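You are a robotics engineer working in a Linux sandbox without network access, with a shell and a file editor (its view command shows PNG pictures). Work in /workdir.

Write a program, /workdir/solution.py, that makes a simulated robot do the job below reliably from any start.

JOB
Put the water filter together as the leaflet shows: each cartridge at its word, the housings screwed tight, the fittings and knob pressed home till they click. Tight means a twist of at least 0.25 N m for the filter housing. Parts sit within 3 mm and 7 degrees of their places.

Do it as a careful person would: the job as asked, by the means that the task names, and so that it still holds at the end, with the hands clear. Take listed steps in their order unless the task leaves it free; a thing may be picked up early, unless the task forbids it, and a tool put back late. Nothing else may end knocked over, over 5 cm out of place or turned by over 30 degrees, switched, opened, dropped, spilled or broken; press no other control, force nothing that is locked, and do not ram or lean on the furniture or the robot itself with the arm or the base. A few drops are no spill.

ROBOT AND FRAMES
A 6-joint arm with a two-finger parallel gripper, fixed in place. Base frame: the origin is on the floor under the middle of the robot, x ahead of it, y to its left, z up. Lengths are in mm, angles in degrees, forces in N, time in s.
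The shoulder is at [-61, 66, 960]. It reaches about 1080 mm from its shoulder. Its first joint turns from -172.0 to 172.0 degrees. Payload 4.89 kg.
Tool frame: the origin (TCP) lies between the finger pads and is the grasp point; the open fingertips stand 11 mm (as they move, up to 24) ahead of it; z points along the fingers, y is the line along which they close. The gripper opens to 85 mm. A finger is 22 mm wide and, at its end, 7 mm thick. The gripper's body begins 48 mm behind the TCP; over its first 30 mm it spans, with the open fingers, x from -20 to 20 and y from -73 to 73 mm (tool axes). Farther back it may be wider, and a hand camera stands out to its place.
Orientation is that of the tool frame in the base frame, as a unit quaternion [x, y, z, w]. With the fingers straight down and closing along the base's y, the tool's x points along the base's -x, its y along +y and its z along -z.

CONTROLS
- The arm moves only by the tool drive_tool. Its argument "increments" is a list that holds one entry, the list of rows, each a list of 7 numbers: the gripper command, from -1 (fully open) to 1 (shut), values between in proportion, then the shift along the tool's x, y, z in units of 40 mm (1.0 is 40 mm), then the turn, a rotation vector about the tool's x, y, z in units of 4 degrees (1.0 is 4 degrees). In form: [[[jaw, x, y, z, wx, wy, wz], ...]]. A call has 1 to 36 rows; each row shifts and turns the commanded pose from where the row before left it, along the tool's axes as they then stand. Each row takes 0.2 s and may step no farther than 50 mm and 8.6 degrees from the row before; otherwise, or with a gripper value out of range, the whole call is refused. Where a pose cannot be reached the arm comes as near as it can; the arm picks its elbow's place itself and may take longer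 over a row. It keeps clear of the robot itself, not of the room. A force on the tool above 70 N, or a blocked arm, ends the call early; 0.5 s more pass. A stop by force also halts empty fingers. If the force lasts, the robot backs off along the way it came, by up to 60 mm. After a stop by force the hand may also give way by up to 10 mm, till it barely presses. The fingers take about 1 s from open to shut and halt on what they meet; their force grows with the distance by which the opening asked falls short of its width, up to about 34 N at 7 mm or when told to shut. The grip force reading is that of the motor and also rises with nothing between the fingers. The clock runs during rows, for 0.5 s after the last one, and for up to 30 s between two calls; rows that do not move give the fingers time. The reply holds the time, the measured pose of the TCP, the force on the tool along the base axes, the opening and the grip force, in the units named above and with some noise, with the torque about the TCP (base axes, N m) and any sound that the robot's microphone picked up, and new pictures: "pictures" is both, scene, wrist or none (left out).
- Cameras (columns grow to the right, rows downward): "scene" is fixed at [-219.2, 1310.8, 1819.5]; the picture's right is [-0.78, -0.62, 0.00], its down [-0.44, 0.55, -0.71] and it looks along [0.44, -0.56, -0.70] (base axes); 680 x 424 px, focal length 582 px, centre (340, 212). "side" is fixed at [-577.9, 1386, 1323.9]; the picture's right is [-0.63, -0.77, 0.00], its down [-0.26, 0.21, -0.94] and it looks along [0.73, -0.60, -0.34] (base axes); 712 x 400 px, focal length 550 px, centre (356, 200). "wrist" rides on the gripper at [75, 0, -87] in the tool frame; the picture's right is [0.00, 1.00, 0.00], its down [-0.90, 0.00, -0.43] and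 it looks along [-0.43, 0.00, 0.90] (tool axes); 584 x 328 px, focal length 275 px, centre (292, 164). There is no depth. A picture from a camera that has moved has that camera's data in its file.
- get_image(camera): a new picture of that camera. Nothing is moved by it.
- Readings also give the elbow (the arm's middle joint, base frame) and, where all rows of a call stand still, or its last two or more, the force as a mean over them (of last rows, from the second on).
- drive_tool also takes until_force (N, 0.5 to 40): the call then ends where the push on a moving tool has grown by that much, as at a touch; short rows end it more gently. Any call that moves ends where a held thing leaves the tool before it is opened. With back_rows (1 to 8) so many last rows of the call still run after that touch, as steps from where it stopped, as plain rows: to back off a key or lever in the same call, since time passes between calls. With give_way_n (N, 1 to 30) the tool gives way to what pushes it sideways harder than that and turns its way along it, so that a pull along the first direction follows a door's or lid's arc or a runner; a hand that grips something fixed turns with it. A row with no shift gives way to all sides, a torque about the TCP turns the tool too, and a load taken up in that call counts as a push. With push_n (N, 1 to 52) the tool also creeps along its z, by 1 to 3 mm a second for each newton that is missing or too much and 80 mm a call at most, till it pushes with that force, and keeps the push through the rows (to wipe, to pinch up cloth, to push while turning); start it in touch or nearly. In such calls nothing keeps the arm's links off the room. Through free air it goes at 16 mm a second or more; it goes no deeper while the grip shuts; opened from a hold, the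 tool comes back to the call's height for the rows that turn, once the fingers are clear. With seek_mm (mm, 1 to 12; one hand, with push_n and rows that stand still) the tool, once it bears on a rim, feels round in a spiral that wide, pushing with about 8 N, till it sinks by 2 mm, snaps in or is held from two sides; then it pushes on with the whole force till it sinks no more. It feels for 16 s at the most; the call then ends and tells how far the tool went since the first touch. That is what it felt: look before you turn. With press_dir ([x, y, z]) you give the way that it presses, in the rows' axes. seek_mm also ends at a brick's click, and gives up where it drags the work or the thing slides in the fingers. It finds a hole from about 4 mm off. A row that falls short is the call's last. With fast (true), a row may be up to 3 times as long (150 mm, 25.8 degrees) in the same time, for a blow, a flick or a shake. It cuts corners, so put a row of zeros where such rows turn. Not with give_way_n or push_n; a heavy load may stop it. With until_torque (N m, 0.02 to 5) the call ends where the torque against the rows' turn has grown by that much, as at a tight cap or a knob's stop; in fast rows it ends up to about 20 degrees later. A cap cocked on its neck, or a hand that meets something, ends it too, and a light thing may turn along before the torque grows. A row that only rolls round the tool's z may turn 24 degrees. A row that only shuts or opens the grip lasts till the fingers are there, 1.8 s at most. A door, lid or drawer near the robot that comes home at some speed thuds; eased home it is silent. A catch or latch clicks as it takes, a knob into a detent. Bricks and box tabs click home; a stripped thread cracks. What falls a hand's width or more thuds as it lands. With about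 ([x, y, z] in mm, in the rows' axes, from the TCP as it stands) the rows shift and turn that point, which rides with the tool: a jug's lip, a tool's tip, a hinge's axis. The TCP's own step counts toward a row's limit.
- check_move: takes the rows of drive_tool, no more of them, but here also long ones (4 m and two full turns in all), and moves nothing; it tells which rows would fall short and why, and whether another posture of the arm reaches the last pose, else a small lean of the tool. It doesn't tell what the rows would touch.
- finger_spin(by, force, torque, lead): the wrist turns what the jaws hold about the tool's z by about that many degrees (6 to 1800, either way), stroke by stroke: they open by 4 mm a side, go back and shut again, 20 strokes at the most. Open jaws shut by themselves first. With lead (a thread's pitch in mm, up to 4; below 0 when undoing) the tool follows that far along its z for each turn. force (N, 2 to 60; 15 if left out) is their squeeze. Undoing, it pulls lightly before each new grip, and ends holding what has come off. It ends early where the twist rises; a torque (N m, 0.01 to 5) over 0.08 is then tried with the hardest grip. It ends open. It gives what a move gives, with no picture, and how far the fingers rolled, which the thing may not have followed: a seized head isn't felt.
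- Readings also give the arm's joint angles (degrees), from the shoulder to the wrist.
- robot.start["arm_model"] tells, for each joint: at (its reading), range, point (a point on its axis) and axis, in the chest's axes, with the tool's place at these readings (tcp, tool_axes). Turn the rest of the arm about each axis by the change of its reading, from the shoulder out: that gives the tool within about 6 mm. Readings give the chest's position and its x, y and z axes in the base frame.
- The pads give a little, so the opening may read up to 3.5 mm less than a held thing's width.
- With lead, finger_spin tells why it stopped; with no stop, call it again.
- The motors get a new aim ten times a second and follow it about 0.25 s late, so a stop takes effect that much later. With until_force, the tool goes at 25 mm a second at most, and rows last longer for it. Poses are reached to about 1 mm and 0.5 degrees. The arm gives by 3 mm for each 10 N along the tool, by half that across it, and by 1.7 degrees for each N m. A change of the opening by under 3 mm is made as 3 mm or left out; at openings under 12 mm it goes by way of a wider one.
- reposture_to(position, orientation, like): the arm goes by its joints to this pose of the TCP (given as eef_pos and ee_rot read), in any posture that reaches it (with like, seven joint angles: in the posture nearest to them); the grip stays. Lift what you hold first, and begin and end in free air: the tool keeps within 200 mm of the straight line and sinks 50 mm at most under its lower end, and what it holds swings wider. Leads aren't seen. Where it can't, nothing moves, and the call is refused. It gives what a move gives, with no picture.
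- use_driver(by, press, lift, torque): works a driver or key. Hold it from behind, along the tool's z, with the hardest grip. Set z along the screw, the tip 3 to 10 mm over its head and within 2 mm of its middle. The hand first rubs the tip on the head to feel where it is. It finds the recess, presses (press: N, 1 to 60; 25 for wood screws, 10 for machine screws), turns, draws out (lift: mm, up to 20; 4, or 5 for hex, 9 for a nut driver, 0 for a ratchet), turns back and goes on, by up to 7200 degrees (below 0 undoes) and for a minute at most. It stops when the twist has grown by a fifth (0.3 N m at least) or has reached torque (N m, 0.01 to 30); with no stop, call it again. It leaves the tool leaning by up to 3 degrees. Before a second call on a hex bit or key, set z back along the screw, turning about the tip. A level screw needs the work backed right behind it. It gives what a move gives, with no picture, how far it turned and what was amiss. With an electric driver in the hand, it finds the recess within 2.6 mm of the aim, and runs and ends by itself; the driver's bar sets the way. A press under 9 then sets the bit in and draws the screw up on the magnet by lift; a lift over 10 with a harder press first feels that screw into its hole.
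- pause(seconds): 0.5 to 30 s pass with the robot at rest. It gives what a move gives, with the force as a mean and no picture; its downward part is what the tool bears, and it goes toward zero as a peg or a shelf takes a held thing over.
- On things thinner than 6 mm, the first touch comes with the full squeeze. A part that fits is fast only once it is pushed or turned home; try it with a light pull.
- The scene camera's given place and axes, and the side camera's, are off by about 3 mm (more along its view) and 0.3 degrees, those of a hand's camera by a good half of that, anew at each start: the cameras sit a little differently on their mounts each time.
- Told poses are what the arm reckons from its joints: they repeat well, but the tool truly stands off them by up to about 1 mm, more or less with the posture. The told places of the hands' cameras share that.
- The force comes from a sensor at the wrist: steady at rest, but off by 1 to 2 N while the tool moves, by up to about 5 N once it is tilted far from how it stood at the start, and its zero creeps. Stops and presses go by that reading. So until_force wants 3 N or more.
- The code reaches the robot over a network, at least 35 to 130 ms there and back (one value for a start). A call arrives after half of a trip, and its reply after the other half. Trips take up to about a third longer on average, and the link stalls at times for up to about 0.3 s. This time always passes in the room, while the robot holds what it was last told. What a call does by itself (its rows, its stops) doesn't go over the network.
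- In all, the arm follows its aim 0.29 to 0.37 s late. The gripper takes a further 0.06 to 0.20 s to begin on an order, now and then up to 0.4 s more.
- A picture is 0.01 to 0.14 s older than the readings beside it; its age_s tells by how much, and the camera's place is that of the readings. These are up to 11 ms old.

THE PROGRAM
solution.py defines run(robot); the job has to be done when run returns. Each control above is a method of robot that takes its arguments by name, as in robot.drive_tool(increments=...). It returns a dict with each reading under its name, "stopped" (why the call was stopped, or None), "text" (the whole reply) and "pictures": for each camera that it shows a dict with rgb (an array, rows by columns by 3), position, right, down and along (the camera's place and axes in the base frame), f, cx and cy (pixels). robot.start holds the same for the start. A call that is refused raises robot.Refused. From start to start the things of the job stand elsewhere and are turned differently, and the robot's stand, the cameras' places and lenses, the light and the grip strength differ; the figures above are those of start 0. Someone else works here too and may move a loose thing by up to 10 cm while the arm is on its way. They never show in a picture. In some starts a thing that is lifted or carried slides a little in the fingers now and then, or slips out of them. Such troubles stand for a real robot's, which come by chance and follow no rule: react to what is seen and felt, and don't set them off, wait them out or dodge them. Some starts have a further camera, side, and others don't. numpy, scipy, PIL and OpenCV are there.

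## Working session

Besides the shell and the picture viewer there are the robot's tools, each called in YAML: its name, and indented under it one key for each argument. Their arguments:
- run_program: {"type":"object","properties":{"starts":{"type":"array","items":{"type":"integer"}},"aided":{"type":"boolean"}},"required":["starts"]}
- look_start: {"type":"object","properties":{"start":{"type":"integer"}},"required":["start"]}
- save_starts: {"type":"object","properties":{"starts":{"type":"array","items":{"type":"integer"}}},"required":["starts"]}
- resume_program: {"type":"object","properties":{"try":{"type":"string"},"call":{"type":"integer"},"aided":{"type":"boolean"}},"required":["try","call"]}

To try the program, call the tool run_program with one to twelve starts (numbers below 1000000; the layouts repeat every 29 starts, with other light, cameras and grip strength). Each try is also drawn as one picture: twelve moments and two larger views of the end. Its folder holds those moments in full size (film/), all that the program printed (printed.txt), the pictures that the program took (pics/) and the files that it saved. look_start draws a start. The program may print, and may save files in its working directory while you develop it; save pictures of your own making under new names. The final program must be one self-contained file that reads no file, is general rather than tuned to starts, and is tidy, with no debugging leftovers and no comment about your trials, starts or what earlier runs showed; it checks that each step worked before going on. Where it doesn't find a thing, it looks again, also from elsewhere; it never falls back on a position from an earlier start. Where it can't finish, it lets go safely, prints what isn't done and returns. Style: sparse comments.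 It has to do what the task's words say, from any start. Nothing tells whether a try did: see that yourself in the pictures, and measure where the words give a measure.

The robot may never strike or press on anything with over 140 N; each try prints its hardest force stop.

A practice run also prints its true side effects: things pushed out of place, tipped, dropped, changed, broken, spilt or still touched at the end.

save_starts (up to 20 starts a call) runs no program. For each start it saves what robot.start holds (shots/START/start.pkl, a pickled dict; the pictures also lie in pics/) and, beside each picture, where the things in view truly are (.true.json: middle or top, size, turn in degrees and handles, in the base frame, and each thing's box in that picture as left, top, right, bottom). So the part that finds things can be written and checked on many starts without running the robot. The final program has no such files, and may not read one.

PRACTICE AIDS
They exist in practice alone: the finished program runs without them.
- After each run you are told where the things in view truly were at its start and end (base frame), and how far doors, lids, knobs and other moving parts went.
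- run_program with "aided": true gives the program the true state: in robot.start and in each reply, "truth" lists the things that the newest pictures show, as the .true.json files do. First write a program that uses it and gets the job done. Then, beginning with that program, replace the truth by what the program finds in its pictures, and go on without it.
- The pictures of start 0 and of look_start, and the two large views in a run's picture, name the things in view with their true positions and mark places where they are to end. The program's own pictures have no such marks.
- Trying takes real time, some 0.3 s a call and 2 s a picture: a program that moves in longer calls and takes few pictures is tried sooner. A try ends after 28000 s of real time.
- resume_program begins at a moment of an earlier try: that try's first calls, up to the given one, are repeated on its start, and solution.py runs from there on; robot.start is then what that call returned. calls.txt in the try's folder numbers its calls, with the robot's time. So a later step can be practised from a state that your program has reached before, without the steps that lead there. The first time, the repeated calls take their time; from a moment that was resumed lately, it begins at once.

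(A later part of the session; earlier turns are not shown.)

```bash
cd /workdir; cat src/j_job.py | head -330
```

```text
# ---------------------------------------------------------------- the job

SEARCH = ((0, 0), (3, 0), (-3, 0), (0, 2.8), (0, -2.8), (0, 0), (.8, 1.4), (-.8, -1.4), (1.6, 0), (-1.6, 0),
          (-.8, 1.4), (.8, -1.4), (6, 0), (-6, 0), (9, 0), (-9, 0))
TIGHT_TWIST = .3


def pinch(kind, held):
    """The point of the tool's frame about which a held part can pivot between the pads."""
    points = apply(held, kind.points)
    between_pads = points[(np.abs(points[:, 0]) < 11.5) & (np.abs(points[:, 2] - 4) < 20.5)]
    if not len(between_pads):
        return 14 * Z
    spread = np.abs(between_pads[:, 1])
    return between_pads[spread > spread.max() - 1].mean(0) * [1, 0, 1]


def sight_load(kind, held, view):
    """A held part's pose in the tool's frame, as a view shows it; it may have slid between the pads."""
    closing, pivot = view.tool[:3, 1], apply(view.tool, pinch(kind, held))
    ray = unit(pivot - view.eye)
    cross = np.cross(ray, closing)
    firm = weights(np.column_stack([ray, closing, cross]), (60, 20, 4), (4e3, 2e4, 4e3))

    def fitted(T):
        T = fit(kind.solid, T, [view], (2.5, 2, 1.5, 1.5), prior=(T, pivot, firm))
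        share, length = match(kind.solid, T, view)
        return share * min(length, 40) / 40, T

    share, T = fitted(view.tool @ held)
    # A slide along the line of sight doesn't show, so it is taken to be downward.
    way = unit(Z - closing * closing[2])
    way = way if abs(way @ cross) > .45 else cross
    pads = frame(np.column_stack([way, np.cross(closing, way), closing]), pivot)
    turns, play = (np.arange(-20, 21, 1.), (-3, -1.5, 0, 1.5, 3)) if kind.radius > 27 else ((0,), (0,))
    moves, options = slides(pads, np.arange(-14, 14.1, .8), play, turns), []
    for twist in (0, -8, 8, -14, 14, -20, 20) if kind in (LINK, ELBOW) and share < .45 else (0,):
        start = nudge(view.tool @ held, np.r_[0, 0, 0, np.radians(twist) * (view.tool @ held)[:3, 2]], pivot)
        options.append(fitted(fitted(scan(kind.solid, start, [view], moves))[1]))
    slid_share, slid = max(options, key=lambda option: option[0])
    if kind is SPOUT:
        # Its tube looks much the same at any lean towards the camera.
        slid_share -= .007 * apart(slid, T)
    note('load', kind.name, round(share, 2), delta(view.tool @ held, T, view.tool), 'slid', round(slid_share, 2), delta(view.tool @ held, slid, view.tool), 'SLID' * bool(slid_share > max(1.2 * share + .04, .25)))  #dbg
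    if slid_share > max(1.2 * share + .04, .25):
        T = slid
    elif share < .15:
        return held
    return inv(view.tool) @ T


def leanings(T, most):
    """Moves that turn a part a little about its stem and let it lean in its port by up to most degrees."""
    x, y = (a.ravel() for a in np.mgrid[-most:most + .1:.7, -most:most + .1:.7])
    leans = Rotation.from_rotvec(np.column_stack([x, y, 0 * x])[np.hypot(x, y) < most + .3], degrees=True).as_matrix()
    pivot = T @ shift(0, 0, 8)
    return (pivot @ frame(leans)[:, None] @ spin(np.arange(-2, 2.1)) @ inv(pivot)).reshape(-1, 4, 4)


@functools.cache
def presses(kind):
    """Tool poses in a part's frame that bear on it from above."""
    if kind is SPOUT:
        corner = shift(11, 0, -tip_reach(8.8))
        grips = [(spin(way) @ frame(turn(Y, tilt) @ DOWN, (-1.5, 0, 32.1)) @ corner, 8.8, 0)
                 for way in (-30, -15, 0, 15, 30, 45, 60, 120, 150, 180) for tilt in (45, 52, 60)]
        return Grips([grip for grip in grips if takes(kind.solid, moved(grip[0], 2 * Z), grip[1])], kind.turns)
    grips = fan(kind.points[:, 2].max() * Z, Y, -Z, 50.5 if kind is SEAL else 0, (.5,), tilts=(0,))
    return Grips([(S @ G, *rest) for S in spin(np.arange(0, 180, 15)) for G, *rest in grips], kind.turns)


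class Job(Bench):
    def __init__(self, robot):
        super().__init__(robot)
        self.steps, self.extent = leaflet_steps(), None

    def misfit(self, part, site):
        """How a part stands off its site: sideways, upward, tilted and turned."""
        T = inv(self.base.T @ site.home) @ part.T
        repeat = 360 if part.kind.marked else part.kind.repeat
        turned = wrap(heading(T[:3, 0]) * 360 / repeat) * repeat / 360 if repeat else 0
        return np.hypot(*T[:2, 3]), T[2, 3], angle(T[:3, 2], Z), turned

    def sits(self, part, site):
        aside, above, tilt, turned = self.misfit(part, site)
        high = {SEAL: 19, HOUSING: 3.5}.get(part.kind, 4.5 if part.kind in CARTRIDGES else 8)
        return (aside < 4 and above < high and tilt < (20 if part.kind in (SEAL, SPOUT) else 10)
                and abs(turned) < (20 if part.kind is SPOUT else 4.5))

    def on_base(self, part):
        x, y, z = apply(inv(self.base.T) @ part.T, part.kind.points).T
        return np.any((np.abs(x) < 142) & (np.abs(y) < 64) & (z > DECK - 3))

    def planner(self, part, *without):
        return Planner(self.space(part, *without), part, self.extent)

    def fail(self, pose):
        self.failures.append(pose)
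        raise Changed

    def shut_in(self, part):
        """Whether a far part would be out of reach over what is fitted by the time that its turn comes."""
        if np.linalg.norm((part.place - HUB)[:2]) < 900:
            return False
        sites = [site for step in self.steps for site in step]
        last = max(i for i, site in enumerate(sites) if site.kind is part.kind)
        things = [thing for thing in self.things() if not thing.kind.fans]
        things += [Thing(site.kind, self.base.T @ site.home) for site in sites[:last]]
        space = Space(self.frame, stamped(self.strange, self.frame, things))
        return Holds(space, part.kind.grips, part.T, PICK).costs.min() > 16

    def hinders(self, part, site):
        """Whether a part has to be laid on free bench before a site's turn goes on."""
        wanted = [other for other in self.loose if other.kind is site.kind]
        leans = not part.rests and not part.laid and (not wanted or any(part.meets(other, -6) for other in wanted))
        if part.kind is site.kind:
            return leans and not part.site
        return leans or self.on_base(part)

    def covers(self, part, site):
        foot = np.hypot(*site.kind.points[site.kind.points[:, 2] < 13, :2].T).max()
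        points = apply(inv(self.base.T) @ part.T, part.kind.points)
        over = np.linalg.norm(points[:, :2] - site.home[:2, 3], axis=1) < foot + 1
        return part.kind.fans and np.any(over & (points[:, 2] > DECK - 3))

    def clear_away(self, part):
        """An action that takes a part to free bench, or rolls it towards a place where it can be taken; or None."""
        planner = self.planner(part)
        move = planner.rescue()
        if not (move and move.firm) and part.rolls < 3 and (stroke := planner.roll()):
            return functools.partial(self.roll, part, *stroke)
        return move and functools.partial(self.carry, part, move)

    def choose(self, site):
        """The next thing to do for a site, or None."""
        for part in self.loose:
            if part.kind.fans and (self.hinders(part, site) or self.shut_in(part)):
                if action := self.clear_away(part):
                    return action
        if not any(part.kind is site.kind for part in self.loose) and not self.seek(site.kind):
            raise Stuck(f'no {site.kind.name} was found')
        covering = {part for part in self.loose if self.covers(part, site)}
        parts = [part for part in self.loose if part.kind is site.kind and covering <= {part}]
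        parts.sort(key=lambda part: (
            not self.on_base(part), np.linalg.norm(part.place - apply(self.base.T, site.home[:3, 3]))))
        for part in parts:
            if move := self.planner(part).home(site, self.base.T):
                return functools.partial(self.carry, part, move, site)
        for part in parts:
            if not part.laid and (move := self.planner(part).rescue()) and move.firm:
                return functools.partial(self.carry, part, move)
        for part, other in itertools.product(parts, self.loose):
            gap = np.linalg.norm(other.place - part.place) - other.kind.radius - part.kind.radius
            if other is not part and other.kind.fans and gap < 70:
                freed = self.planner(part, other)
                if freed.home(site, self.base.T) or not part.laid and freed.aside():
                    if action := self.clear_away(other):
                        return action
        return next(filter(None, (self.clear_away(part) for part in parts if not part.laid)), None)

    def sight_loose(self, part, views, pose):
        """Refit a part to views on the way to a tool pose at it, and give up the plan if it isn't where it was."""
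        planned = Thing(part.kind, part.T)
        if part.site is None:
            self.confirm(part, views)
        else:
            self.still_seated(part, part.site, views[-1])
        if part.kind.marked and (T := read_dial(part.T, views[-1])) is not None:
            part.T = T
        if part.strayed and part.kind in CARTRIDGES and label_is_low(part.T, views[-1], screens(self.things(), part)):
            note('END FOR END')  #dbg
            part.T = part.T @ part.kind.end_for_end
        if np.linalg.norm(part.place - planned.place) > 4 or apart(part.T, planned.T) > 7:
            part.surprises += 1
            if part.surprises > 2:
                self.fail(pose)
            raise Changed

    def roll(self, part, pose, way):
        """Roll a part over the bench under the shut fingertips."""
        arm, offset = self.arm, pose[:3, 3] - part.place
        view = self.travel(self.space(), backed(pose, 60), 0)
        if view is None:
            self.fail(pose)
        self.sight_loose(part, [view], pose)
        for stroke in range(ROLLS):
            touch = frame(pose[:3, :3], part.place + offset + stroke * way)
            arm.line(moved(touch, 9 * Z), 8)
            arm.line(moved(touch, -5 * Z), 2, loaded=True, until_force=4)
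            note('roll', part.kind.name, way, np.round(arm.pose[:3, 3] - touch[:3, 3], 1), arm.stopped, arm.force)  #dbg
            end = moved(arm.aim, 2 * way)
            arm.follow([*between(arm.aim, end, 2.5), end, end, *between(end, moved(end, 12 * Z), 3)], loaded=True)
        arm.line(backed(arm.aim, 60), 12)
        part.rolls += 1
        self.lose(part, part.place + ROLLS * way)

    def pick(self, part, move):
        """Grip a part; its pose in the tool's frame."""
        arm, kind = self.arm, part.kind
        space, near = self.space(), standoff(kind, move.hold, move.width)
        views = []
        for back in (near + 60, near):
            pose = backed(part.T @ move.hold, back)
            if back > near and not space.free(pose, move.gape, SNUG)[0]:
                continue
            if views:
                arm.line(pose, 20, look=True)
            views.append(self.view() if views else self.travel(space, pose, move.gape))
            if views[-1] is None:
                self.fail(part.T @ move.hold)
            self.sight_loose(part, views[-1:] if part.rests else views, part.T @ move.hold)
        pose = part.T @ move.hold
        arm.line(pose, 5, until_force=6)
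        short = np.linalg.norm(arm.pose[:3, 3] - pose[:3, 3])
        if short < 3.5:
            if arm.stopped:
                arm.line(moved(arm.aim, 1.2 * Z))
            arm.grip(0, look=True, loaded=True)
        note('pick', kind.name, 'short', round(short, 1), arm.stopped, 'opening', arm.opening, move.width, 'F', arm.force)  #dbg
        if short >= 3.5 or not -4.5 < arm.opening - move.width < 3.5:
            arm.grip(move.gape)
            arm.line(backed(arm.aim, near), 10)
            self.failures.append(pose)
            self.lose(part, part.place)
        view, held, part.site = self.view(), inv(arm.pose) @ part.T, None
        part.doubts = part.surprises = 0
        held[1, 3] = inv(move.hold)[1, 3]
        T = view.tool @ held
        prior = level(T, apply(view.tool, 14 * Z), max(part.slack, .1))
        prior[2][:] += weights(np.eye(3), (5, 5, 5), (3e3, 3e3, 3e3))
        others = screens(self.things(part), part)
        seen = fit(kind.solid, T, [view], (3, 2.5, 2, 1.5, 1.5), others, prior)
        share = support(Thing(kind, seen), [view], others)
        note('held', round(share, 2), delta(T, seen, view.tool))  #dbg
        return inv(view.tool) @ seen if share > .25 else held

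    def slipped(self, width):
        """Whether the part has left the hand, and so may have knocked others about."""
        gone = self.arm.opening < width - 4.5 or 'left the tool' in (self.arm.stopped or '')
        if gone: note('dropped', self.arm.stopped, self.arm.opening, self.arm.heard)  #dbg
        self.disturbed = self.disturbed or gone
        return gone

    def carrying(self, part, width):
        """Make sure that the part is still in the hand."""
        if self.slipped(width):
            near, part.laid = self.arm.pose[:3, 3], False
            self.arm.grip(max(width + 10, 30))
            self.lose(part, near)

    def bring(self, part, held, width, target):
        """Carry the part to the pose target; a view from there, or None if there is no way."""
        space, pose = self.space(part), target @ inv(held)
        path = space.way(self.arm.aim, pose, width, apply(held, part.kind.solid.skin(7)))
        if path is None or not space.free(pose, width, TIGHT)[0]:
            return None
        arrived = self.arm.follow(path, look=True)
        self.carrying(part, width)
        note('bring', arrived, len(path), self.arm.stopped, self.arm.opening)  #dbg
        return self.view() if arrived else None

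    def lower(self, pose):
        """Go down to a pose, or till something is touched."""
        arm = self.arm
        slow = moved(pose, 18 * Z)
        steps = [*between(arm.aim, slow, 5)] if arm.aim[2, 3] > slow[2, 3] else []
        arm.follow(steps + [*between(steps[-1] if steps else arm.aim, pose, 2.2)], loaded=True, until_force=5.5)

    def let_go(self, part, held, width):
        """Open, draw back, and take a view of the part."""
        arm = self.arm
        width = max(arm.opening, width) + 6.5
        arm.grip(width, loaded=True)
        near = standoff(part.kind, inv(held), width)
        far = backed(arm.aim, near + 50)
        steps = [arm.aim, *between(arm.aim, backed(arm.aim, near), 9)]
        if self.space(part).free(far, width, SNUG)[0]:
            steps += [*between(steps[-1], far, 25)]
        arm.follow(steps, look=True)
        return self.view()

    def lay(self, part, held, width, target, site=None):
        """Put a held part down on the bench, or back into the site from which it was taken."""
        view = self.bring(part, held, width, moved(target, 15 * Z))
        if view:
            held = sight_load(part.kind, held, view)
            self.lower(moved(target, -2 * Z) @ inv(held))
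        else:
            self.lower(moved(self.arm.aim, (TABLE - self.arm.aim[2, 3]) * Z))
        self.carrying(part, width)
        part.T = self.arm.pose @ held
        part.T = moved(part.T, (target[2, 3] - part.T[2, 3]) * Z * bool(view))
        view = self.let_go(part, held, width)
        if site:
            self.check_seated(part, site, view)
            return
        resting, part.doubts, part.laid = at_rest(part, self.frame), 0, True
        if not resting:
            self.lose(part, part.place)
        part.T, part.slack = resting.T, resting.slack
        self.confirm(part, [view])

    def enter(self, width, home, site):
        """Lower a held part towards the tool pose home, feeling its way down a chamfer. Whether it went in or fell."""
        arm, free = self.arm, self.arm.force
        for _ in range(5):
            self.lower(moved(home, (site.drop - 3.5) * Z))
            height = arm.pose[2, 3] - home[2, 3]
            if self.slipped(width) or height < site.drop + 3.5:
                note('in', round(height, 1), arm.stopped, arm.force - free, arm.heard)  #dbg
                return True
            arm.follow([moved(arm.aim, -3.2 * Z)] * 3, loaded=True)
            push, sunk = (arm.force - free) * [1, 1, 0], height - (arm.pose[2, 3] - home[2, 3])
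            note('feel', round(height, 1), 'sunk', round(sunk, 1), arm.force - free)  #dbg
            if np.linalg.norm(push) < (1.1 if height < site.mouth - 2 else 2) and sunk < 1:
                break
            home = moved(home, unit(push) * min(np.linalg.norm(push) / 2.6, 1.1))
            arm.line(moved(home, (height - sunk - 1) * Z), loaded=True)
        return False

    def hemmed_in(self, way):
        """Whether the held part meets something on a small move to one side."""
        arm, here = self.arm, self.arm.aim
        arm.follow([here] * 3, loaded=True)
        free = arm.force
        arm.follow([moved(here, 2 * way)] * 4, loaded=True)
        push = (free - arm.force) @ way
        note('hemmed', round(push, 1))  #dbg
```

```bash
cd /workdir; cat src/j_job.py | tail -n +331
```

```text
        arm.follow([here], loaded=True)
        return push > 1.2

    def insert(self, part, held, move, site):
        """Bring a held part down into its site. Its pose in the hand then, and what kept it out, if anything."""
        arm, kind, width = self.arm, part.kind, move.width
        local, spot = inv(self.base.T) @ move.target, site.home[:3, 3]
        view = self.bring(part, held, width, moved(move.target, (site.mouth + 14) * Z))
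        if view is None:
            return held, 'no room'
        for along, aside in SEARCH:
            held = sight_load(kind, held, view)
            base = self.sight_base(view, spot, [(kind.solid, view.tool @ held)])
            if base is None:
                return held, 'base moved'
            home = base @ local @ inv(held)
            if not self.space(part).free(moved(home, (site.drop + 3) * Z), width + 5, TIGHT, 0)[0]:
                return held, 'no room'
            sideways = unit(home[:3, 1] * [1, 1, 0])
            offset = aside * sideways + along * np.cross(sideways, Z)
            home = moved(home, offset)
            note('insert', kind.name, along, aside)  #dbg
            arm.line(moved(home, (site.mouth + 6) * Z), 10)
            # This far out, a stem may sink as deep beside its port as in it.
            beside = abs(along) > 5 and site.mouth < 13
            if self.enter(width, home, site) and (not beside or self.slipped(width) or self.hemmed_in(unit(offset))):
                return held, None
            fell_short, lift = arm.fell_short, max(home[2, 3] + site.mouth + 9 - arm.aim[2, 3], 7)
            arm.line(moved(arm.aim, lift * Z), 6, look=True, loaded=True)
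            if fell_short:
                return held, 'no room'
            view = self.view()
        return held, 'blocked'

    def sight_seated(self, part, site, views, widely=False):
        """Refit a part that should be in its site; whether it shows there. widely: however it leans or is turned."""
        kind, others = part.kind, screens(self.things(part), part)
        base = self.sight_base(views[-1], site.home[:3, 3], [(kind.solid, part.T)])
        base = self.base.T if base is None else base
        T = frame(turn(Z, heading(part.T[:3, 0])), apply(base, site.home[:3, 3]))
        if kind is SPOUT:
            starts = [(S, leanings(S, 17.5 if widely else 7)) for S in moved(T, Z) @ spin(np.arange(-16, 17, 4))]
        else:
            lifts = moved(np.eye(4), np.outer(np.arange(-1, min(site.mouth, 18), .7), Z))
            turns = np.arange(0, 360, 6) if widely else np.arange(-18, 19, 6) if kind is ELBOW else [0]
            starts = [(S, lifts) for S in T @ spin(turns)]
        firm = weights(np.eye(3), (40, 40, 40 if kind is SPOUT else 3), (1e4, 1e4, 30))
        fits = []
        for T, moves in starts:
            T = scan(kind.solid, T, views, moves, others)
            T = fit(kind.solid, T, views, (3, 2.5, 2, 1.5, 1.5), others, (T, T[:3, 3], firm))
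            fits.append((support(Thing(kind, T), views, others), T))
        share, T = max(fits, key=lambda option: option[0])
        if kind.marked and (dial := read_dial(T, views[-1])) is not None:
            T = dial
        note('seated', kind.name, round(share, 2), len(views), np.round(self.misfit(Thing(kind, self.base.T @ inv(base) @ T), site), 1))  #dbg
        if share < .42 and kind.repeat == 360 and not widely:
            return len(views) > 1 and self.sight_seated(part, site, views, True)
        if share < (.3 if widely else .23):
            return False
        part.T, part.slack, part.site = self.base.T @ inv(base) @ T, 1, site
        return True

    def check_seated(self, part, site, view):
        """Make sure that a part stands in its site. One view doesn't tell the spout's lean from its turn."""
        if part.kind is not SPOUT and self.sight_seated(part, site, [view]):
            return
        views = [view] * (part.kind is SPOUT) + self.look_round(part.place, 170 + part.kind.radius)
        if not views or not self.sight_seated(part, site, views):
            self.lose(part, part.place)

    def still_seated(self, part, site, view):
        """Refit a part that was seen in its site, and look again if it no longer shows there."""
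        if part.kind is SPOUT:
            before = self.base.T
            self.sight_base(view, site.home[:3, 3], [(SPOUT.solid, part.T)])
            part.T = self.base.T @ inv(before) @ part.T
            shown = support(part, [view], screens(self.things(), part), 3) > .2
        else:
            shown = self.sight_seated(part, site, [view])
        if not shown and not part.doubts:
            part.doubts = 1
            self.check_seated(part, site, view)
            raise Changed

    def push(self, pose, forces):
        """Bear down from about a pose, harder each time, till something clicks. Whether it did."""
        arm = self.arm
        arm.heard.clear()
        for force in forces:
            arm.line(moved(pose, -(force / 2.4 + 6) * Z), 1.5, loaded=True, until_force=force)
            note('press', force, np.round(arm.pose[:3, 3] - pose[:3, 3], 1), arm.stopped, arm.force, arm.heard)  #dbg
            if arm.heard:
                return 'pop' not in arm.heard[-1]
        return False

    def carry(self, part, move, site=None):
        note('CARRY', part.kind.name, self.local(part.T), 'to', self.local(move.target), 'seated' if move.seated else 'aside', 'cost', round(move.cost, 1), 'gape', move.gape, 'tilts', np.round([angle((T @ move.hold)[:3, 2], -Z) for T in (part.T, move.target)]))  #dbg
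        former_site, held = part.site, self.pick(part, move)
        origin = self.arm.pose @ held
        if not move.seated:
            self.lay(part, held, move.width, move.target)
            return
        held, hitch = self.insert(part, held, move, site)
        if not hitch:
            part.T = self.arm.pose @ held
            part.T = moved(part.T, -self.misfit(part, site)[1] * Z)
            self.check_seated(part, site, self.let_go(part, held, move.width))
            return
        note('HITCH', hitch)  #dbg
        self.failures.append(move.target @ move.hold)
        self.disturbed = self.disturbed or hitch != 'no room'
        self.lay(part, held, move.width, origin, former_site)
        if hitch == 'blocked' and (part.kind is HOUSING or part.kind is KNOB and part.strayed):
            # The two ends of these look alike, so it may have been taken the wrong way round.
            part.T = part.T @ part.kind.end_for_end

    def press(self, part, site, forces):
        """Bear on a part from above; whether it clicked or, for a seal, was felt to lie on the deck.

        The spout is held by its tube and set straight first.
        """
        arm, kind, grips = self.arm, part.kind, presses(part.kind)
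        spare, turned = (12, self.misfit(part, site)[3]) if kind is SPOUT else (0, 0)
        space, home = self.space(part), self.base.T @ site.home
        tiers = [(margins, spare, dislike) for margins, _, dislike in PLACE]
        holds = Holds(space, grips, home @ spin(turned), tiers)
        costs = holds.costs + .1 * effort(arm.aim, holds.poses)
        if turned:
            costs += Holds(space, grips, home, tiers).costs
        if not np.isfinite(costs.min()):
            raise Stuck(f'there is no room to press the {kind.name}')
        pose, width = holds.poses[costs.argmin()], grips.widths[0]
        view = self.travel(self.space(), backed(pose, 65), width + spare)
        if view is None:
            self.fail(pose)
        self.still_seated(part, site, view)
        if not self.sits(part, site):
            raise Changed
        pose, home = self.base.T @ site.home @ inv(home) @ pose, self.base.T @ site.home
        lift = (max(self.misfit(part, site)[1], 0) + 5) * Z
        if kind is SPOUT:
            along_pads = unit(np.cross(pose[:3, 1], Z))
            lean = along_pads * (along_pads @ (apply(part.T, 38 * Z) - apply(home, 38 * Z)))
            arm.line(moved(pose, lift + lean), 5, until_force=6)
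            arm.grip(0, loaded=True)
            pose, part.T = home @ spin(-turned) @ inv(home) @ pose, home
        arm.line(moved(pose, lift), 20, loaded=kind is SPOUT)
        felt = self.push(pose, forces) or kind is SEAL and arm.pose[2, 3] - pose[2, 3] < 3.4
        above = moved(pose, lift)
        arm.follow([width + spare, *between(arm.aim, above, 6), *between(above, backed(above, 60), 12)], look=True)
        self.check_seated(part, site, self.view())
        return felt

    def screw(self, part, site):
        """Turn a housing down its neck, stroke by stroke, till it is tight."""
        arm, width = self.arm, HOUSING.grips.widths[0]

        def pose(turned):
            top = apply(self.base.T @ site.home, (97.5 - 21 + tip_reach(width) - min(turned / 180, 6)) * Z)
            return frame(turn(Z, Posture(frame(DOWN, top)).angles[0] + 160) @ DOWN, top)

        def stroke(degrees, step, **options):
            rows = max(int(np.ceil(abs(degrees) / step)), 1)
            arm.follow([*(arm.aim @ spin(np.arange(1, rows + 1) * degrees / rows))], **options)

        view = self.travel(self.space(), backed(pose(0), 40), width + 14)
        if view is None:
            raise Changed
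        self.still_seated(part, site, view)
        if not self.sits(part, site):
            raise Changed
        turned, tight = 0, False
        while not tight and turned < 1600:
            arm.line(pose(turned), 5, until_force=8)
            arm.follow([0, backed(arm.aim, -1.2)], loaded=True)
            zero, start = arm.moment[2], Posture(arm.pose).angles[3]
            if abs(arm.opening - width) > 4:
                break
            quick = np.clip(900 - turned, 0, 320)
            if quick:
                stroke(quick, 23, loaded=True, until_torque=.16)
            if not arm.stopped and quick < 320:
                stroke(320 - quick, 4, loaded=True, until_torque=TIGHT_TWIST)
            tight = bool(arm.stopped)
            if tight:
                note('stopped', arm.stopped, round(start - Posture(arm.pose).angles[3]), round(arm.moment[2] - zero, 2), arm.force, arm.heard)  #dbg
                for _ in range(12):
                    if arm.moment[2] - zero > TIGHT_TWIST + .04 or Posture(arm.aim).angles[3] < -166:
                        break
                    stroke(3, 3, loaded=True)
                tight = arm.moment[2] - zero > TIGHT_TWIST
            done = start - Posture(arm.pose).angles[3]
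            turned += done
            note('stroke', round(turned), round(arm.moment[2] - zero, 2), arm.force, arm.opening, arm.heard)  #dbg
            arm.grip(width + 11, loaded=True)
            if not tight:
                stroke(-done, 23)
        arm.grip(width + 11)
        arm.line(backed(arm.aim, 70), 15, look=True)
        site.home = moved(site.home, -6 * Z)
        self.check_seated(part, site, self.view())
        if not tight:
            site.home = moved(site.home, 6 * Z)
        return tight

    def finish(self, part, site):
        """Whether a part that sits in its site is now home."""
        if part.kind is HOUSING:
            return self.screw(part, site)
        if part.kind is SEAL and (self.misfit(part, site)[1] > 2.5 or self.misfit(part, site)[2] > 5):
            if self.press(part, site, (7,)) and self.sits(part, site):
                return True
        elif part.kind is LINK:
            self.press(part, site, (34,))
        elif part.kind is not SEAL and part.kind not in CARTRIDGES and not site.clicked:
            site.clicked = self.press(part, site, (26, 34, 40))
            site.presses += 1
            if not site.clicked and site.presses < 3:
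                return False
        _, above, tilt, turned = self.misfit(part, site)
        return above < 3 and tilt < 7 and abs(turned) < 6

    def work_on(self, sites):
        """One move or one finishing touch for a step's open sites. False if there is none to make."""
        if self.disturbed:
            self.review()
        for site in sites:
            for part in self.loose:
                if part.kind is site.kind and self.sits(part, site):
                    if self.finish(part, site):
                        self.loose.remove(part)
                        self.fitted.append(site)
                        note('DONE', site.kind.name, self.arm.reply['t'])  #dbg
                        checkpoint(self)  #dbg
                    return True
        for site in sites:
            if action := self.choose(site):
                action()
                return True
        return False

    def do_step(self, step):
        standstills = 0
        for _ in range(10 * len(step) + 6):
            sites = [site for site in step if site not in self.fitted]
            if not sites:
                return
            if self.arm.reply['t'] > LIMIT: raise Stuck('time')  #dbg
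            with contextlib.suppress(Changed):
                if not self.work_on(sites):
                    standstills += 1
                    if standstills > 2:
                        raise Stuck(f'the {sites[0].kind.name} lies where it cannot be gripped')
                    self.failures.clear()
                    self.disturbed = True
        if any(site not in self.fitted for site in step):
            raise Stuck(f'the {sites[0].kind.name} did not go home')

    def assemble(self):
        if self.base is not None: self.survey = lambda: None  #dbg
        self.survey()
        checkpoint(self)  #dbg
        if STOP_AFTER_SURVEY: return  #dbg
        self.extent = footing(self.things())
        for step in self.steps:
            self.do_step(step)

    def withdraw(self):
        """Set down whatever is still in the hand, and lift the hand clear."""
        arm = self.arm
        if arm.jaws == 0 and arm.opening > 3:
            arm.line(moved(arm.aim, (TABLE - arm.aim[2, 3]) * Z), 4, loaded=True, until_force=5)
            arm.grip(arm.opening + 10)
        arm.line(moved(arm.aim, max(TABLE + 260 - arm.aim[2, 3], 20) * Z), 25)


def run(robot):
    job = Job(robot)
    restore(job)  #dbg
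    try:
        job.assemble()
    except (Stuck, robot.Refused, ValueError) as reason:
        print('Stopped:', reason)
    job.withdraw()
    left = [site.kind.name for step in job.steps for site in step if site not in job.fitted]
    print('Not done: ' + ', '.join(left) if left else 'The water filter is assembled.')
```

```bash
cd /workdir; cat src/f_find.py
```

```text
def fit(solid, T, views, spans, others=(), prior=None, camera=False):
    """Draw the outline onto the pictures' edges. spans: how far to search (px) in each round.

    prior: a pose, a pivot and a 6 x 6 weight that hold the fit to it. With camera, the hand
    camera's mounting error is fitted too and the views are corrected for it.
    """
    for span in spans:
        pivot = T[:3, 3] if prior is None else apply(T @ inv(prior[0]), prior[1])
        A, b = np.diag([1e-2] * 3 + [3.] * 3 + [.05] * 3 + [1e4] * 3), np.zeros(12)
        A[3:6, 3:6] += 1e7 * solid.round * np.outer(T[:3, 2], T[:3, 2])
        for view in views:
            edges = Outline(view, solid, T, others)
            if len(edges) < 3:
                continue
            miss, weight = edges.search(span)
            rate = edges.rates()
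            J = np.hstack([rate, np.cross(edges.points - pivot, rate),
                           -rate @ view.R, -np.cross(edges.points - view.eye, rate) @ view.R])
            weight = weight / (1 + (3 * miss / span / edges.zoom) ** 2)
            A += J.T @ (J * weight[:, None])
            b += J.T @ (weight * miss)
        if prior is not None:
            A[:6, :6] += prior[2]
            back = Rotation.from_matrix(prior[0][:3, :3] @ T[:3, :3].T).as_rotvec()
            b[:6] += prior[2] @ np.r_[prior[1] - pivot, back]
        n = 12 if camera else 6
        step = np.linalg.solve(A[:n, :n], b[:n])
        T = nudge(T, step[:6], pivot)
        for view in views if camera else ():
            view.correct(view.error @ nudge(np.eye(4), step[6:], np.zeros(3)))
    return T


def scan(solid, T, views, moves, others=()):
    """The pose, of T after each of some small moves, whose outline the views show best."""
    score = np.zeros(len(moves))
    for view in views:
        edges = Outline(view, solid, T, others)
        if len(edges):
            score += edges.evidence(view.project(apply(moves, edges.points)).swapaxes(0, 1))[0].sum(0)
    return moves[score.argmax()] @ T


def slides(T, xs, ys=(0,), turns=(0,)):
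    """Moves along the x and y axes of T, with turns about its z axis."""
    x, y, degrees = (a.ravel() for a in np.meshgrid(xs, ys, turns))
    return T @ frame(turn(Z, degrees), np.column_stack([x, y, 0 * x])) @ inv(T)


def level(T, pivot=None, slack=0.01):
    """A prior that lets a pose slide and turn on its support, and leave it by about slack (mm)."""
    firm = 1 / slack ** 2
    return T, T[:3, 3] if pivot is None else pivot, np.diag([0, 0, firm, 400 * firm, 400 * firm, 0])


def match(solid, T, view, others=(), span=1.2):
    """The share of the expected outline that the view shows, and how long that outline is."""
    edges = Outline(view, solid, T, others)
    if len(edges) < 3:
        return 0, 0
    miss, weight = edges.search(span)
    return float(np.mean(weight * (np.abs(miss) < span * edges.zoom))), len(edges)


def base_guesses(view):
    """Poses of the base at which the row of coloured ports fits a view, the best first."""
    _, _, stats, middles = cv2.connectedComponentsWithStats((view.tones['green'] > 100).astype(np.uint8))
    spots = view.ground(middles[1:][stats[1:, cv2.CC_STAT_AREA] < 900], TABLE + 35)
    spots = spots[np.linalg.norm(spots - HUB, axis=1) < 1100]
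    if not len(spots):
        return []
    R = turn(Z, np.arange(0, 360, 1.5))
    T = np.concatenate([frame(R, spots[:, None] - R @ (x, PORT_Y, 35)).reshape(-1, 4, 4) for x in (-40, 40)])
    score = 0
    for x, tone in PORTS.items():
        if tone != 'metal':
            blurred = cv2.dilate(view.tones[tone], np.ones((3, 3)))
            score = score + sample(blurred, view.project(apply(T, (x, PORT_Y, 35)))) / 7
    slab = [(x, y, DECK) for x in (-135, -43, 43, 135) for y in (-15, 20, 55)]
    score = score * sample(view.tones['white'], view.project(apply(T, slab))).mean(1)
    return [T[i] for i in np.argsort(-score)[:2] if score[i] > .35]


def find_base(views):
    best, found = .6, None
    for view in views:
        for T in base_guesses(view):
            T = fit(BASE.solid, T, [view], (5, 4, 3, 2), prior=level(T))
            share, length = match(BASE.solid, T, view, span=2)
            if share > best and length > 150:
                best, found = share, T
    return found


# ---------------------------------------------------------------- finding things

class Thing:
    """slack: how far (mm) its height may be off; small where it rests on a known level."""

    def __init__(self, kind, T, slack=.01):
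        self.kind, self.T, self.slack = kind, T, slack
        self.share, self.site = 1, None
        self.doubts = self.surprises = self.rolls = 0
        self.laid = self.strayed = False

    @property
    def place(self):
        return apply(self.T, self.kind.middle)

    @property
    def rests(self):
        return self.slack < .1

    def meets(self, other, depth=3):
        gap = np.linalg.norm(self.place - other.place)
        if gap > self.kind.radius + other.kind.radius:
            return False
        if self.kind is other.kind and gap < 8:
            return True
        small, large = sorted((self, other), key=lambda thing: thing.kind.radius)
        if large.kind is LEAFLET:
            x, y, _ = apply(inv(large.T) @ small.T, small.kind.points).T
            return np.mean((np.abs(x) < 215) & (y > -3) & (y < 170)) > .3
        points = small.kind.points
        if small.T[2, 2] > .99:
            points = points[points[:, 2] > min(13, points[:, 2].max() - 1)]
        inside = large.kind.solid.distance(apply(inv(large.T) @ small.T, points))
        return np.mean(inside < -depth) > .04 or self.kind is other.kind and np.mean(inside < 1) > .4


def screens(things, near, reach=70):
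    """Those of the things that may hide a part of near."""
    def close(thing):
        gap = thing.place - near.place
        return thing is not near and np.linalg.norm(gap[:2]) < thing.kind.radius + near.kind.radius + reach
    return [(thing.kind.solid, thing.T) for thing in things if close(thing)]


def support(thing, views, others=(), span=1.3):
    """The share of a thing's outline that the views show."""
    share, length = np.array([match(thing.kind.solid, thing.T, view, others, span) for view in views]).reshape(-1, 2).T
    return share @ length / (length.sum() + 8)


def best_views(views, thing, count):
    seen = [view for view in views if view.shows(thing.place, margin=12)[0]]
    return sorted(seen, key=lambda view: np.linalg.norm((view.eye - thing.place) * [1.3, 1.3, 1]))[:count]


def settle(thing, views, others=(), reach=4):
    """The thing with its pose fitted to views in which it may be off by about reach (mm)."""
    solid = thing.kind.solid
    zoom = max(view.zoom(np.linalg.norm(view.eye - thing.place)) for view in views)
    steps = np.linspace(-reach, reach, 2 * int(reach * zoom / 1.3) + 1)
    T = scan(solid, thing.T, views, slides(np.eye(4), steps, steps), others)
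    T = fit(solid, T, views, (3.5, 3, 2.5, 2, 1.5, 1.5), others, level(T, apply(T, thing.kind.middle), thing.slack))
    return Thing(thing.kind, T, thing.slack)


def read_dial(T, view):
    """The gauge's pose T, turned so that the needle points as in the view; None if that doesn't show it."""
    degrees, offsets, radii = np.arange(360.), np.arange(-1.4, 1.5, .14), np.arange(1.5, 11, .75)
    strips = [(r, offset + side, 34.6) for offset in offsets for side in (0, -1.8, 1.8) for r in radii]
    points = apply(T @ spin(degrees), strips)
    if T[2, 2] < .9 or not view.shows(points[::20, ::50].reshape(-1, 3)).all():
        return None
    pale = sample(view.colour, view.project(points))[..., 1:].sum(-1).reshape(len(degrees), len(offsets), 3, -1)
    streak = np.sort(pale[:, :, 1:].min(2) - pale[:, :, 0])[..., :-2].mean(-1).max(1)
    if streak.max() < 25:
        return None
    off = wrap(degrees - streak.argmax())
    weight = np.maximum(streak - .9 * streak.max(), 0) * (np.abs(off) < 10)
    return T @ spin(streak.argmax() + weight @ off / weight.sum() - NEEDLE)


def label_is_low(T, view, others):
    """Whether a cartridge at T shows its label at the wrong end. The label breaks the run of its pleats."""
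    around = T @ spin(heading(apply(inv(T), view.eye)) + np.arange(-50, 51, 2))
    points = apply(around, [(18.4, 0, z + step) for z in (28, 43, 57.5) for step in (-3.5, 0, 3.5)])
    colours = sample(view.colour, view.project(points)).reshape(-1, 3, 9) / view.level
    low, middle, high = colours[view.shows(points, others).reshape(-1, 9).all(1)].swapaxes(0, 1)
    return np.abs(low - middle).sum() > 1.7 * np.abs(high - middle).sum() + 5


def find_leaflet(views, bench):
    T = bench @ shift(0, 220, 0)
    for moves in ((0,), np.arange(-75, 110, 1.5), np.arange(-7, 7, .5)), (np.arange(-150, 150, 1.5),):
        T = scan(LEAFLET.solid, T, views, slides(T, *moves))
    leaflet = settle(Thing(LEAFLET, T), views)
    return [leaflet] if support(leaflet, views) > .15 else []


def sunk(kind, T):
    """Whether a pose in the bench's frame reaches below its top, other than where its front edge may be."""
    _, y, z = apply(T, kind.points).T
    return np.any((z < -3) & (y > -170))


def at_rest(thing, bench):
    """The thing put exactly into the one of its rests that it is near, or None."""
    T, near = inv(bench) @ thing.T, []
    for rest in thing.kind.rests:
        if thing.kind.repeat == 0 and abs(rest[2, 2]) < .9:
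            rest = rest @ spin(heading(rest[2, :3]) - heading(T[2, :3]))
        R = T[:3, :3] @ rest[:3, :3].T
        S = spin(np.degrees(np.arctan2(R[1, 0] - R[0, 1], R[0, 0] + R[1, 1]))) @ rest
        gap = apply(T, thing.kind.middle) - apply(S, thing.kind.middle)
        S = moved(S, gap * [1, 1, 0])
        if abs(gap[2]) < 3.5 and apart(S, T) < np.clip(300 / thing.kind.radius, 5, 14) and not sunk(thing.kind, S):
            near.append((abs(gap[2]), Thing(thing.kind, bench @ S)))
    return min(near, key=lambda option: option[0])[1] if near else None


def tipped(thing):
    """The thing tipped to each side in turn, or rolled, with its lowest point as high as it was."""
    low = apply(thing.T, thing.kind.points)[:, 2].min()
    for way, degrees in itertools.product(range(0, 360, 60), (10, 20)):
        T = nudge(thing.T, np.r_[0, 0, 0, np.radians(degrees) * turn(Z, way) @ X], thing.place)
        yield Thing(thing.kind, moved(T, (low - apply(T, thing.kind.points)[:, 2].min()) * Z), thing.slack)
    for degrees in (-80, -60, -45, -30, 30, 45, 60, 80) if thing.kind is SPOUT else ():
        if apply(thing.T @ spin(degrees), thing.kind.points)[:, 2].min() > low - 3:
            yield Thing(thing.kind, thing.T @ spin(degrees), thing.slack)


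def odd_rests(kind):
    """Poses in which a thing may lie on or lean against others."""
    if kind is SEAL:
        options = [(UPRIGHT, lean) for lean in ((0, 21), (0, 42), (18, 0), (40, 0), (24, 12), (14, DECK), (27, DECK))]
    else:
        options = itertools.product(kind.rests[:4], ((-22, 0), (22, 0), (0, BLOCK_TOP + 4), (0, 42)))
    rests = [shift(0, 0, DECK + 1)]
    for rest, (pitch, height) in options:
        T = frame(turn(Y, pitch)) @ rest
        if rest[2, 2] < .9 or not pitch or kind is SEAL:
            rests.append(moved(T, (height - apply(T, kind.points)[:, 2].min()) * Z))
    return rests


def pattern(kind, rest):
    """How a thing at rest looks from above: points, their tones, and weights for and against."""
    points = apply(rest, kind.points)
    cell = np.clip(kind.radius / 30, 1.2, 4)
    low, high = points.min(0) - 12, points.max(0) + 12
    x, y = np.meshgrid(np.arange(low[0], high[0], cell), np.arange(low[1], high[1], cell))
    eye = 1e5 * Z
    rays = unit(np.column_stack([x.ravel(), y.ravel(), 0 * x.ravel()]) - eye)
    depth, piece = (a.reshape(x.shape) for a in kind.solid.cast(apply(inv(rest), eye), rays @ rest[:3, :3]))
    tone, z = kind.solid.tone[piece], eye[2] + depth * rays[:, 2].reshape(x.shape)
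    telling = (piece >= 0) & (tone != TONE['grey'])
    nearest = tuple(ndimage.distance_transform_edt(~telling, return_distances=False, return_indices=True))
    tone = np.where(telling, tone, np.bincount(tone[telling]).argmax())
    z, gap = z[nearest], cell * ndimage.distance_transform_edt(piece < 0)
    picks = [np.flatnonzero(mask) for mask in (telling, (gap > 3.5) & (gap < 8.5) | (piece >= 0) & ~telling)]
    picks = [np.random.default_rng(0).permutation(pick)[:int(40 + kind.radius * 1.2)] for pick in picks]
    weight = np.r_[np.full(len(picks[0]), 1 / len(picks[0])), np.full(len(picks[1]), -.8 / len(picks[1]))]
    pick = np.concatenate(picks)
    return np.column_stack([x.flat[pick], y.flat[pick], z.flat[pick]]), tone.flat[pick], weight


class Chart:
    """Views laid over one another on level planes above a part of the bench."""

    def __init__(self, views, bench, low, high, cell=2.5):
        self.views, self.bench, self.low, self.cell = views, bench, np.array(low, float), cell
        self.size = tuple(((np.array(high) - self.low) / cell).astype(int))
        self.layers, self.weights = {}, {}

    def warp(self, view, image, z):
        origin = apply(self.bench, (*self.low, z)) - view.eye
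        lens = np.array([[view.f, 0, view.middle[0]], [0, view.f, view.middle[1]], [0, 0, 1]])
        H = lens @ view.R.T @ np.column_stack([self.bench[:3, :2] * self.cell, origin])
        return shares(cv2.warpPerspective(image, H, self.size, flags=cv2.INTER_LINEAR | cv2.WARP_INVERSE_MAP))

    def layer(self, tone, z):
        if z not in self.weights:
            x, y = np.meshgrid(*(self.low[i] + self.cell * np.arange(self.size[i], dtype=np.float32) for i in (0, 1)))
            eyes = [apply(inv(self.bench), view.eye).tolist() for view in self.views]
            weights = [self.warp(view, view.clear, z) / (1 + ((x - e[0]) ** 2 + (y - e[1]) ** 2) / (e[2] - z) ** 2) ** 3
                       * (e[2] > z + 40) for view, e in zip(self.views, eyes)]
            self.weights[z] = levels(np.array(weights) / (sum(weights) + .01))
        if (tone, z) not in self.layers:
            self.layers[tone, z] = sum(shares(weight) * self.warp(view, view.cues[TONES[tone]], z)
                                       for view, weight in zip(self.views, self.weights[z]))
        return self.layers[tone, z]

    def blank(self, things):
        """Take the colours of known things out of the views."""
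        for view, thing in itertools.product(self.views, things):
            tones = np.unique(thing.kind.solid.tone)
            view.blank(apply(thing.T, thing.kind.points), tones[VIVID[tones]])
        self.layers.clear()

    def guesses(self, kind, rest, count):
        """The poses, all turns of rest, at which the chart looks most like the kind."""
        points, tones, weights = pattern(kind, rest)
        centre = apply(rest, kind.middle) * [1, 1, 0]
        repeat = kind.repeat if rest[2, 2] > .99 else 360
        turns = np.arange(0, repeat or 1, np.clip(330 / kind.radius, 3, 15))
        pad = int(np.linalg.norm((points - centre)[:, :2], axis=1).max() / self.cell) + 2
        keys = [(tone, 4 * round(z / 4)) for tone, z in zip(tones, points[:, 2])]
        padded = {key: np.pad(self.layer(*key), pad, 'edge') for key in set(keys)}
        w, h = self.size
        best, best_turn = np.full((h, w), -1, np.float32), np.zeros((h, w))
        for degrees in turns:
            score = np.zeros((h, w), np.float32)
            cells = np.rint(apply(spin(degrees), points - centre)[:, :2] / self.cell).astype(int) + pad
            for key, (i, j), weight in zip(keys, cells, weights):
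                score = cv2.scaleAdd(padded[key][j:j + h, i:i + w], weight, score)
            best_turn[score > best] = degrees
            best = np.maximum(best, score)
        peaks = np.argwhere((best == cv2.dilate(best, disc(7 / self.cell))) & (best > .08))
        peaks = peaks[np.argsort(-best[tuple(peaks.T)])[:count]]
        return [(best[j, i], self.bench @ shift(*(self.low + self.cell * np.array([i, j])), 0)
                 @ spin(best_turn[j, i]) @ shift(-centre) @ rest) for j, i in peaks]

    def find(self, kind, rests, known, count=1, tries=6, enough=.3, slack=.01):
        """Up to count things of a kind that lie clear of the known ones, the surest first."""
        guesses = [guess for rest in rests for guess in self.guesses(kind, rest, 40)]
        tried = []
        for score, T in sorted(guesses, key=lambda guess: -guess[0]):
            sure = [guessed for share, guessed, _ in tried if share > .55]
            if len(sure) >= count and (score < .8 * min(sure) or len(tried) >= tries + 2 * count - 2):
                break
            thing = Thing(kind, T)
            views = best_views(self.views, thing, 4)
            if len(tried) >= tries + 2 * count + (12 if kind.radius < 35 else -2) or not views:
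                continue
            if sunk(kind, inv(self.bench) @ T) or any(thing.meets(other, 6) for other in known):
                continue
            others = screens(known, thing)
            starts = [T]
            if T[2, 2] < .5 and kind.repeat == 0:
                starts.append(nudge(T, np.r_[0, 0, 0, np.pi * Z], thing.place))
            fits = [settle(Thing(kind, S, slack), views, others, max(4, kind.radius / 12)) for S in starts]
            tried.append(max(((support(thing, views, others), score, thing) for thing in fits), key=lambda t: t[0]))
        found = []
        Chart.log = [(round(a, 2), round(float(b), 2), apply(inv(self.bench), c.place).round()) for a, b, c in tried]  #dbg
        for share, score, thing in sorted(tried, key=lambda t: -t[0] - .5 * t[1]):
            if share > enough and len(found) < count and not any(thing.meets(other) for other in known + found):
                found.append(thing)
                thing.share = share
        return found

    def filled(self, z):
        """Where no view looks through the level z onto the bare bench."""
        return np.max([self.warp(view, view.bare, z) for view in self.views], 0) < .7
```

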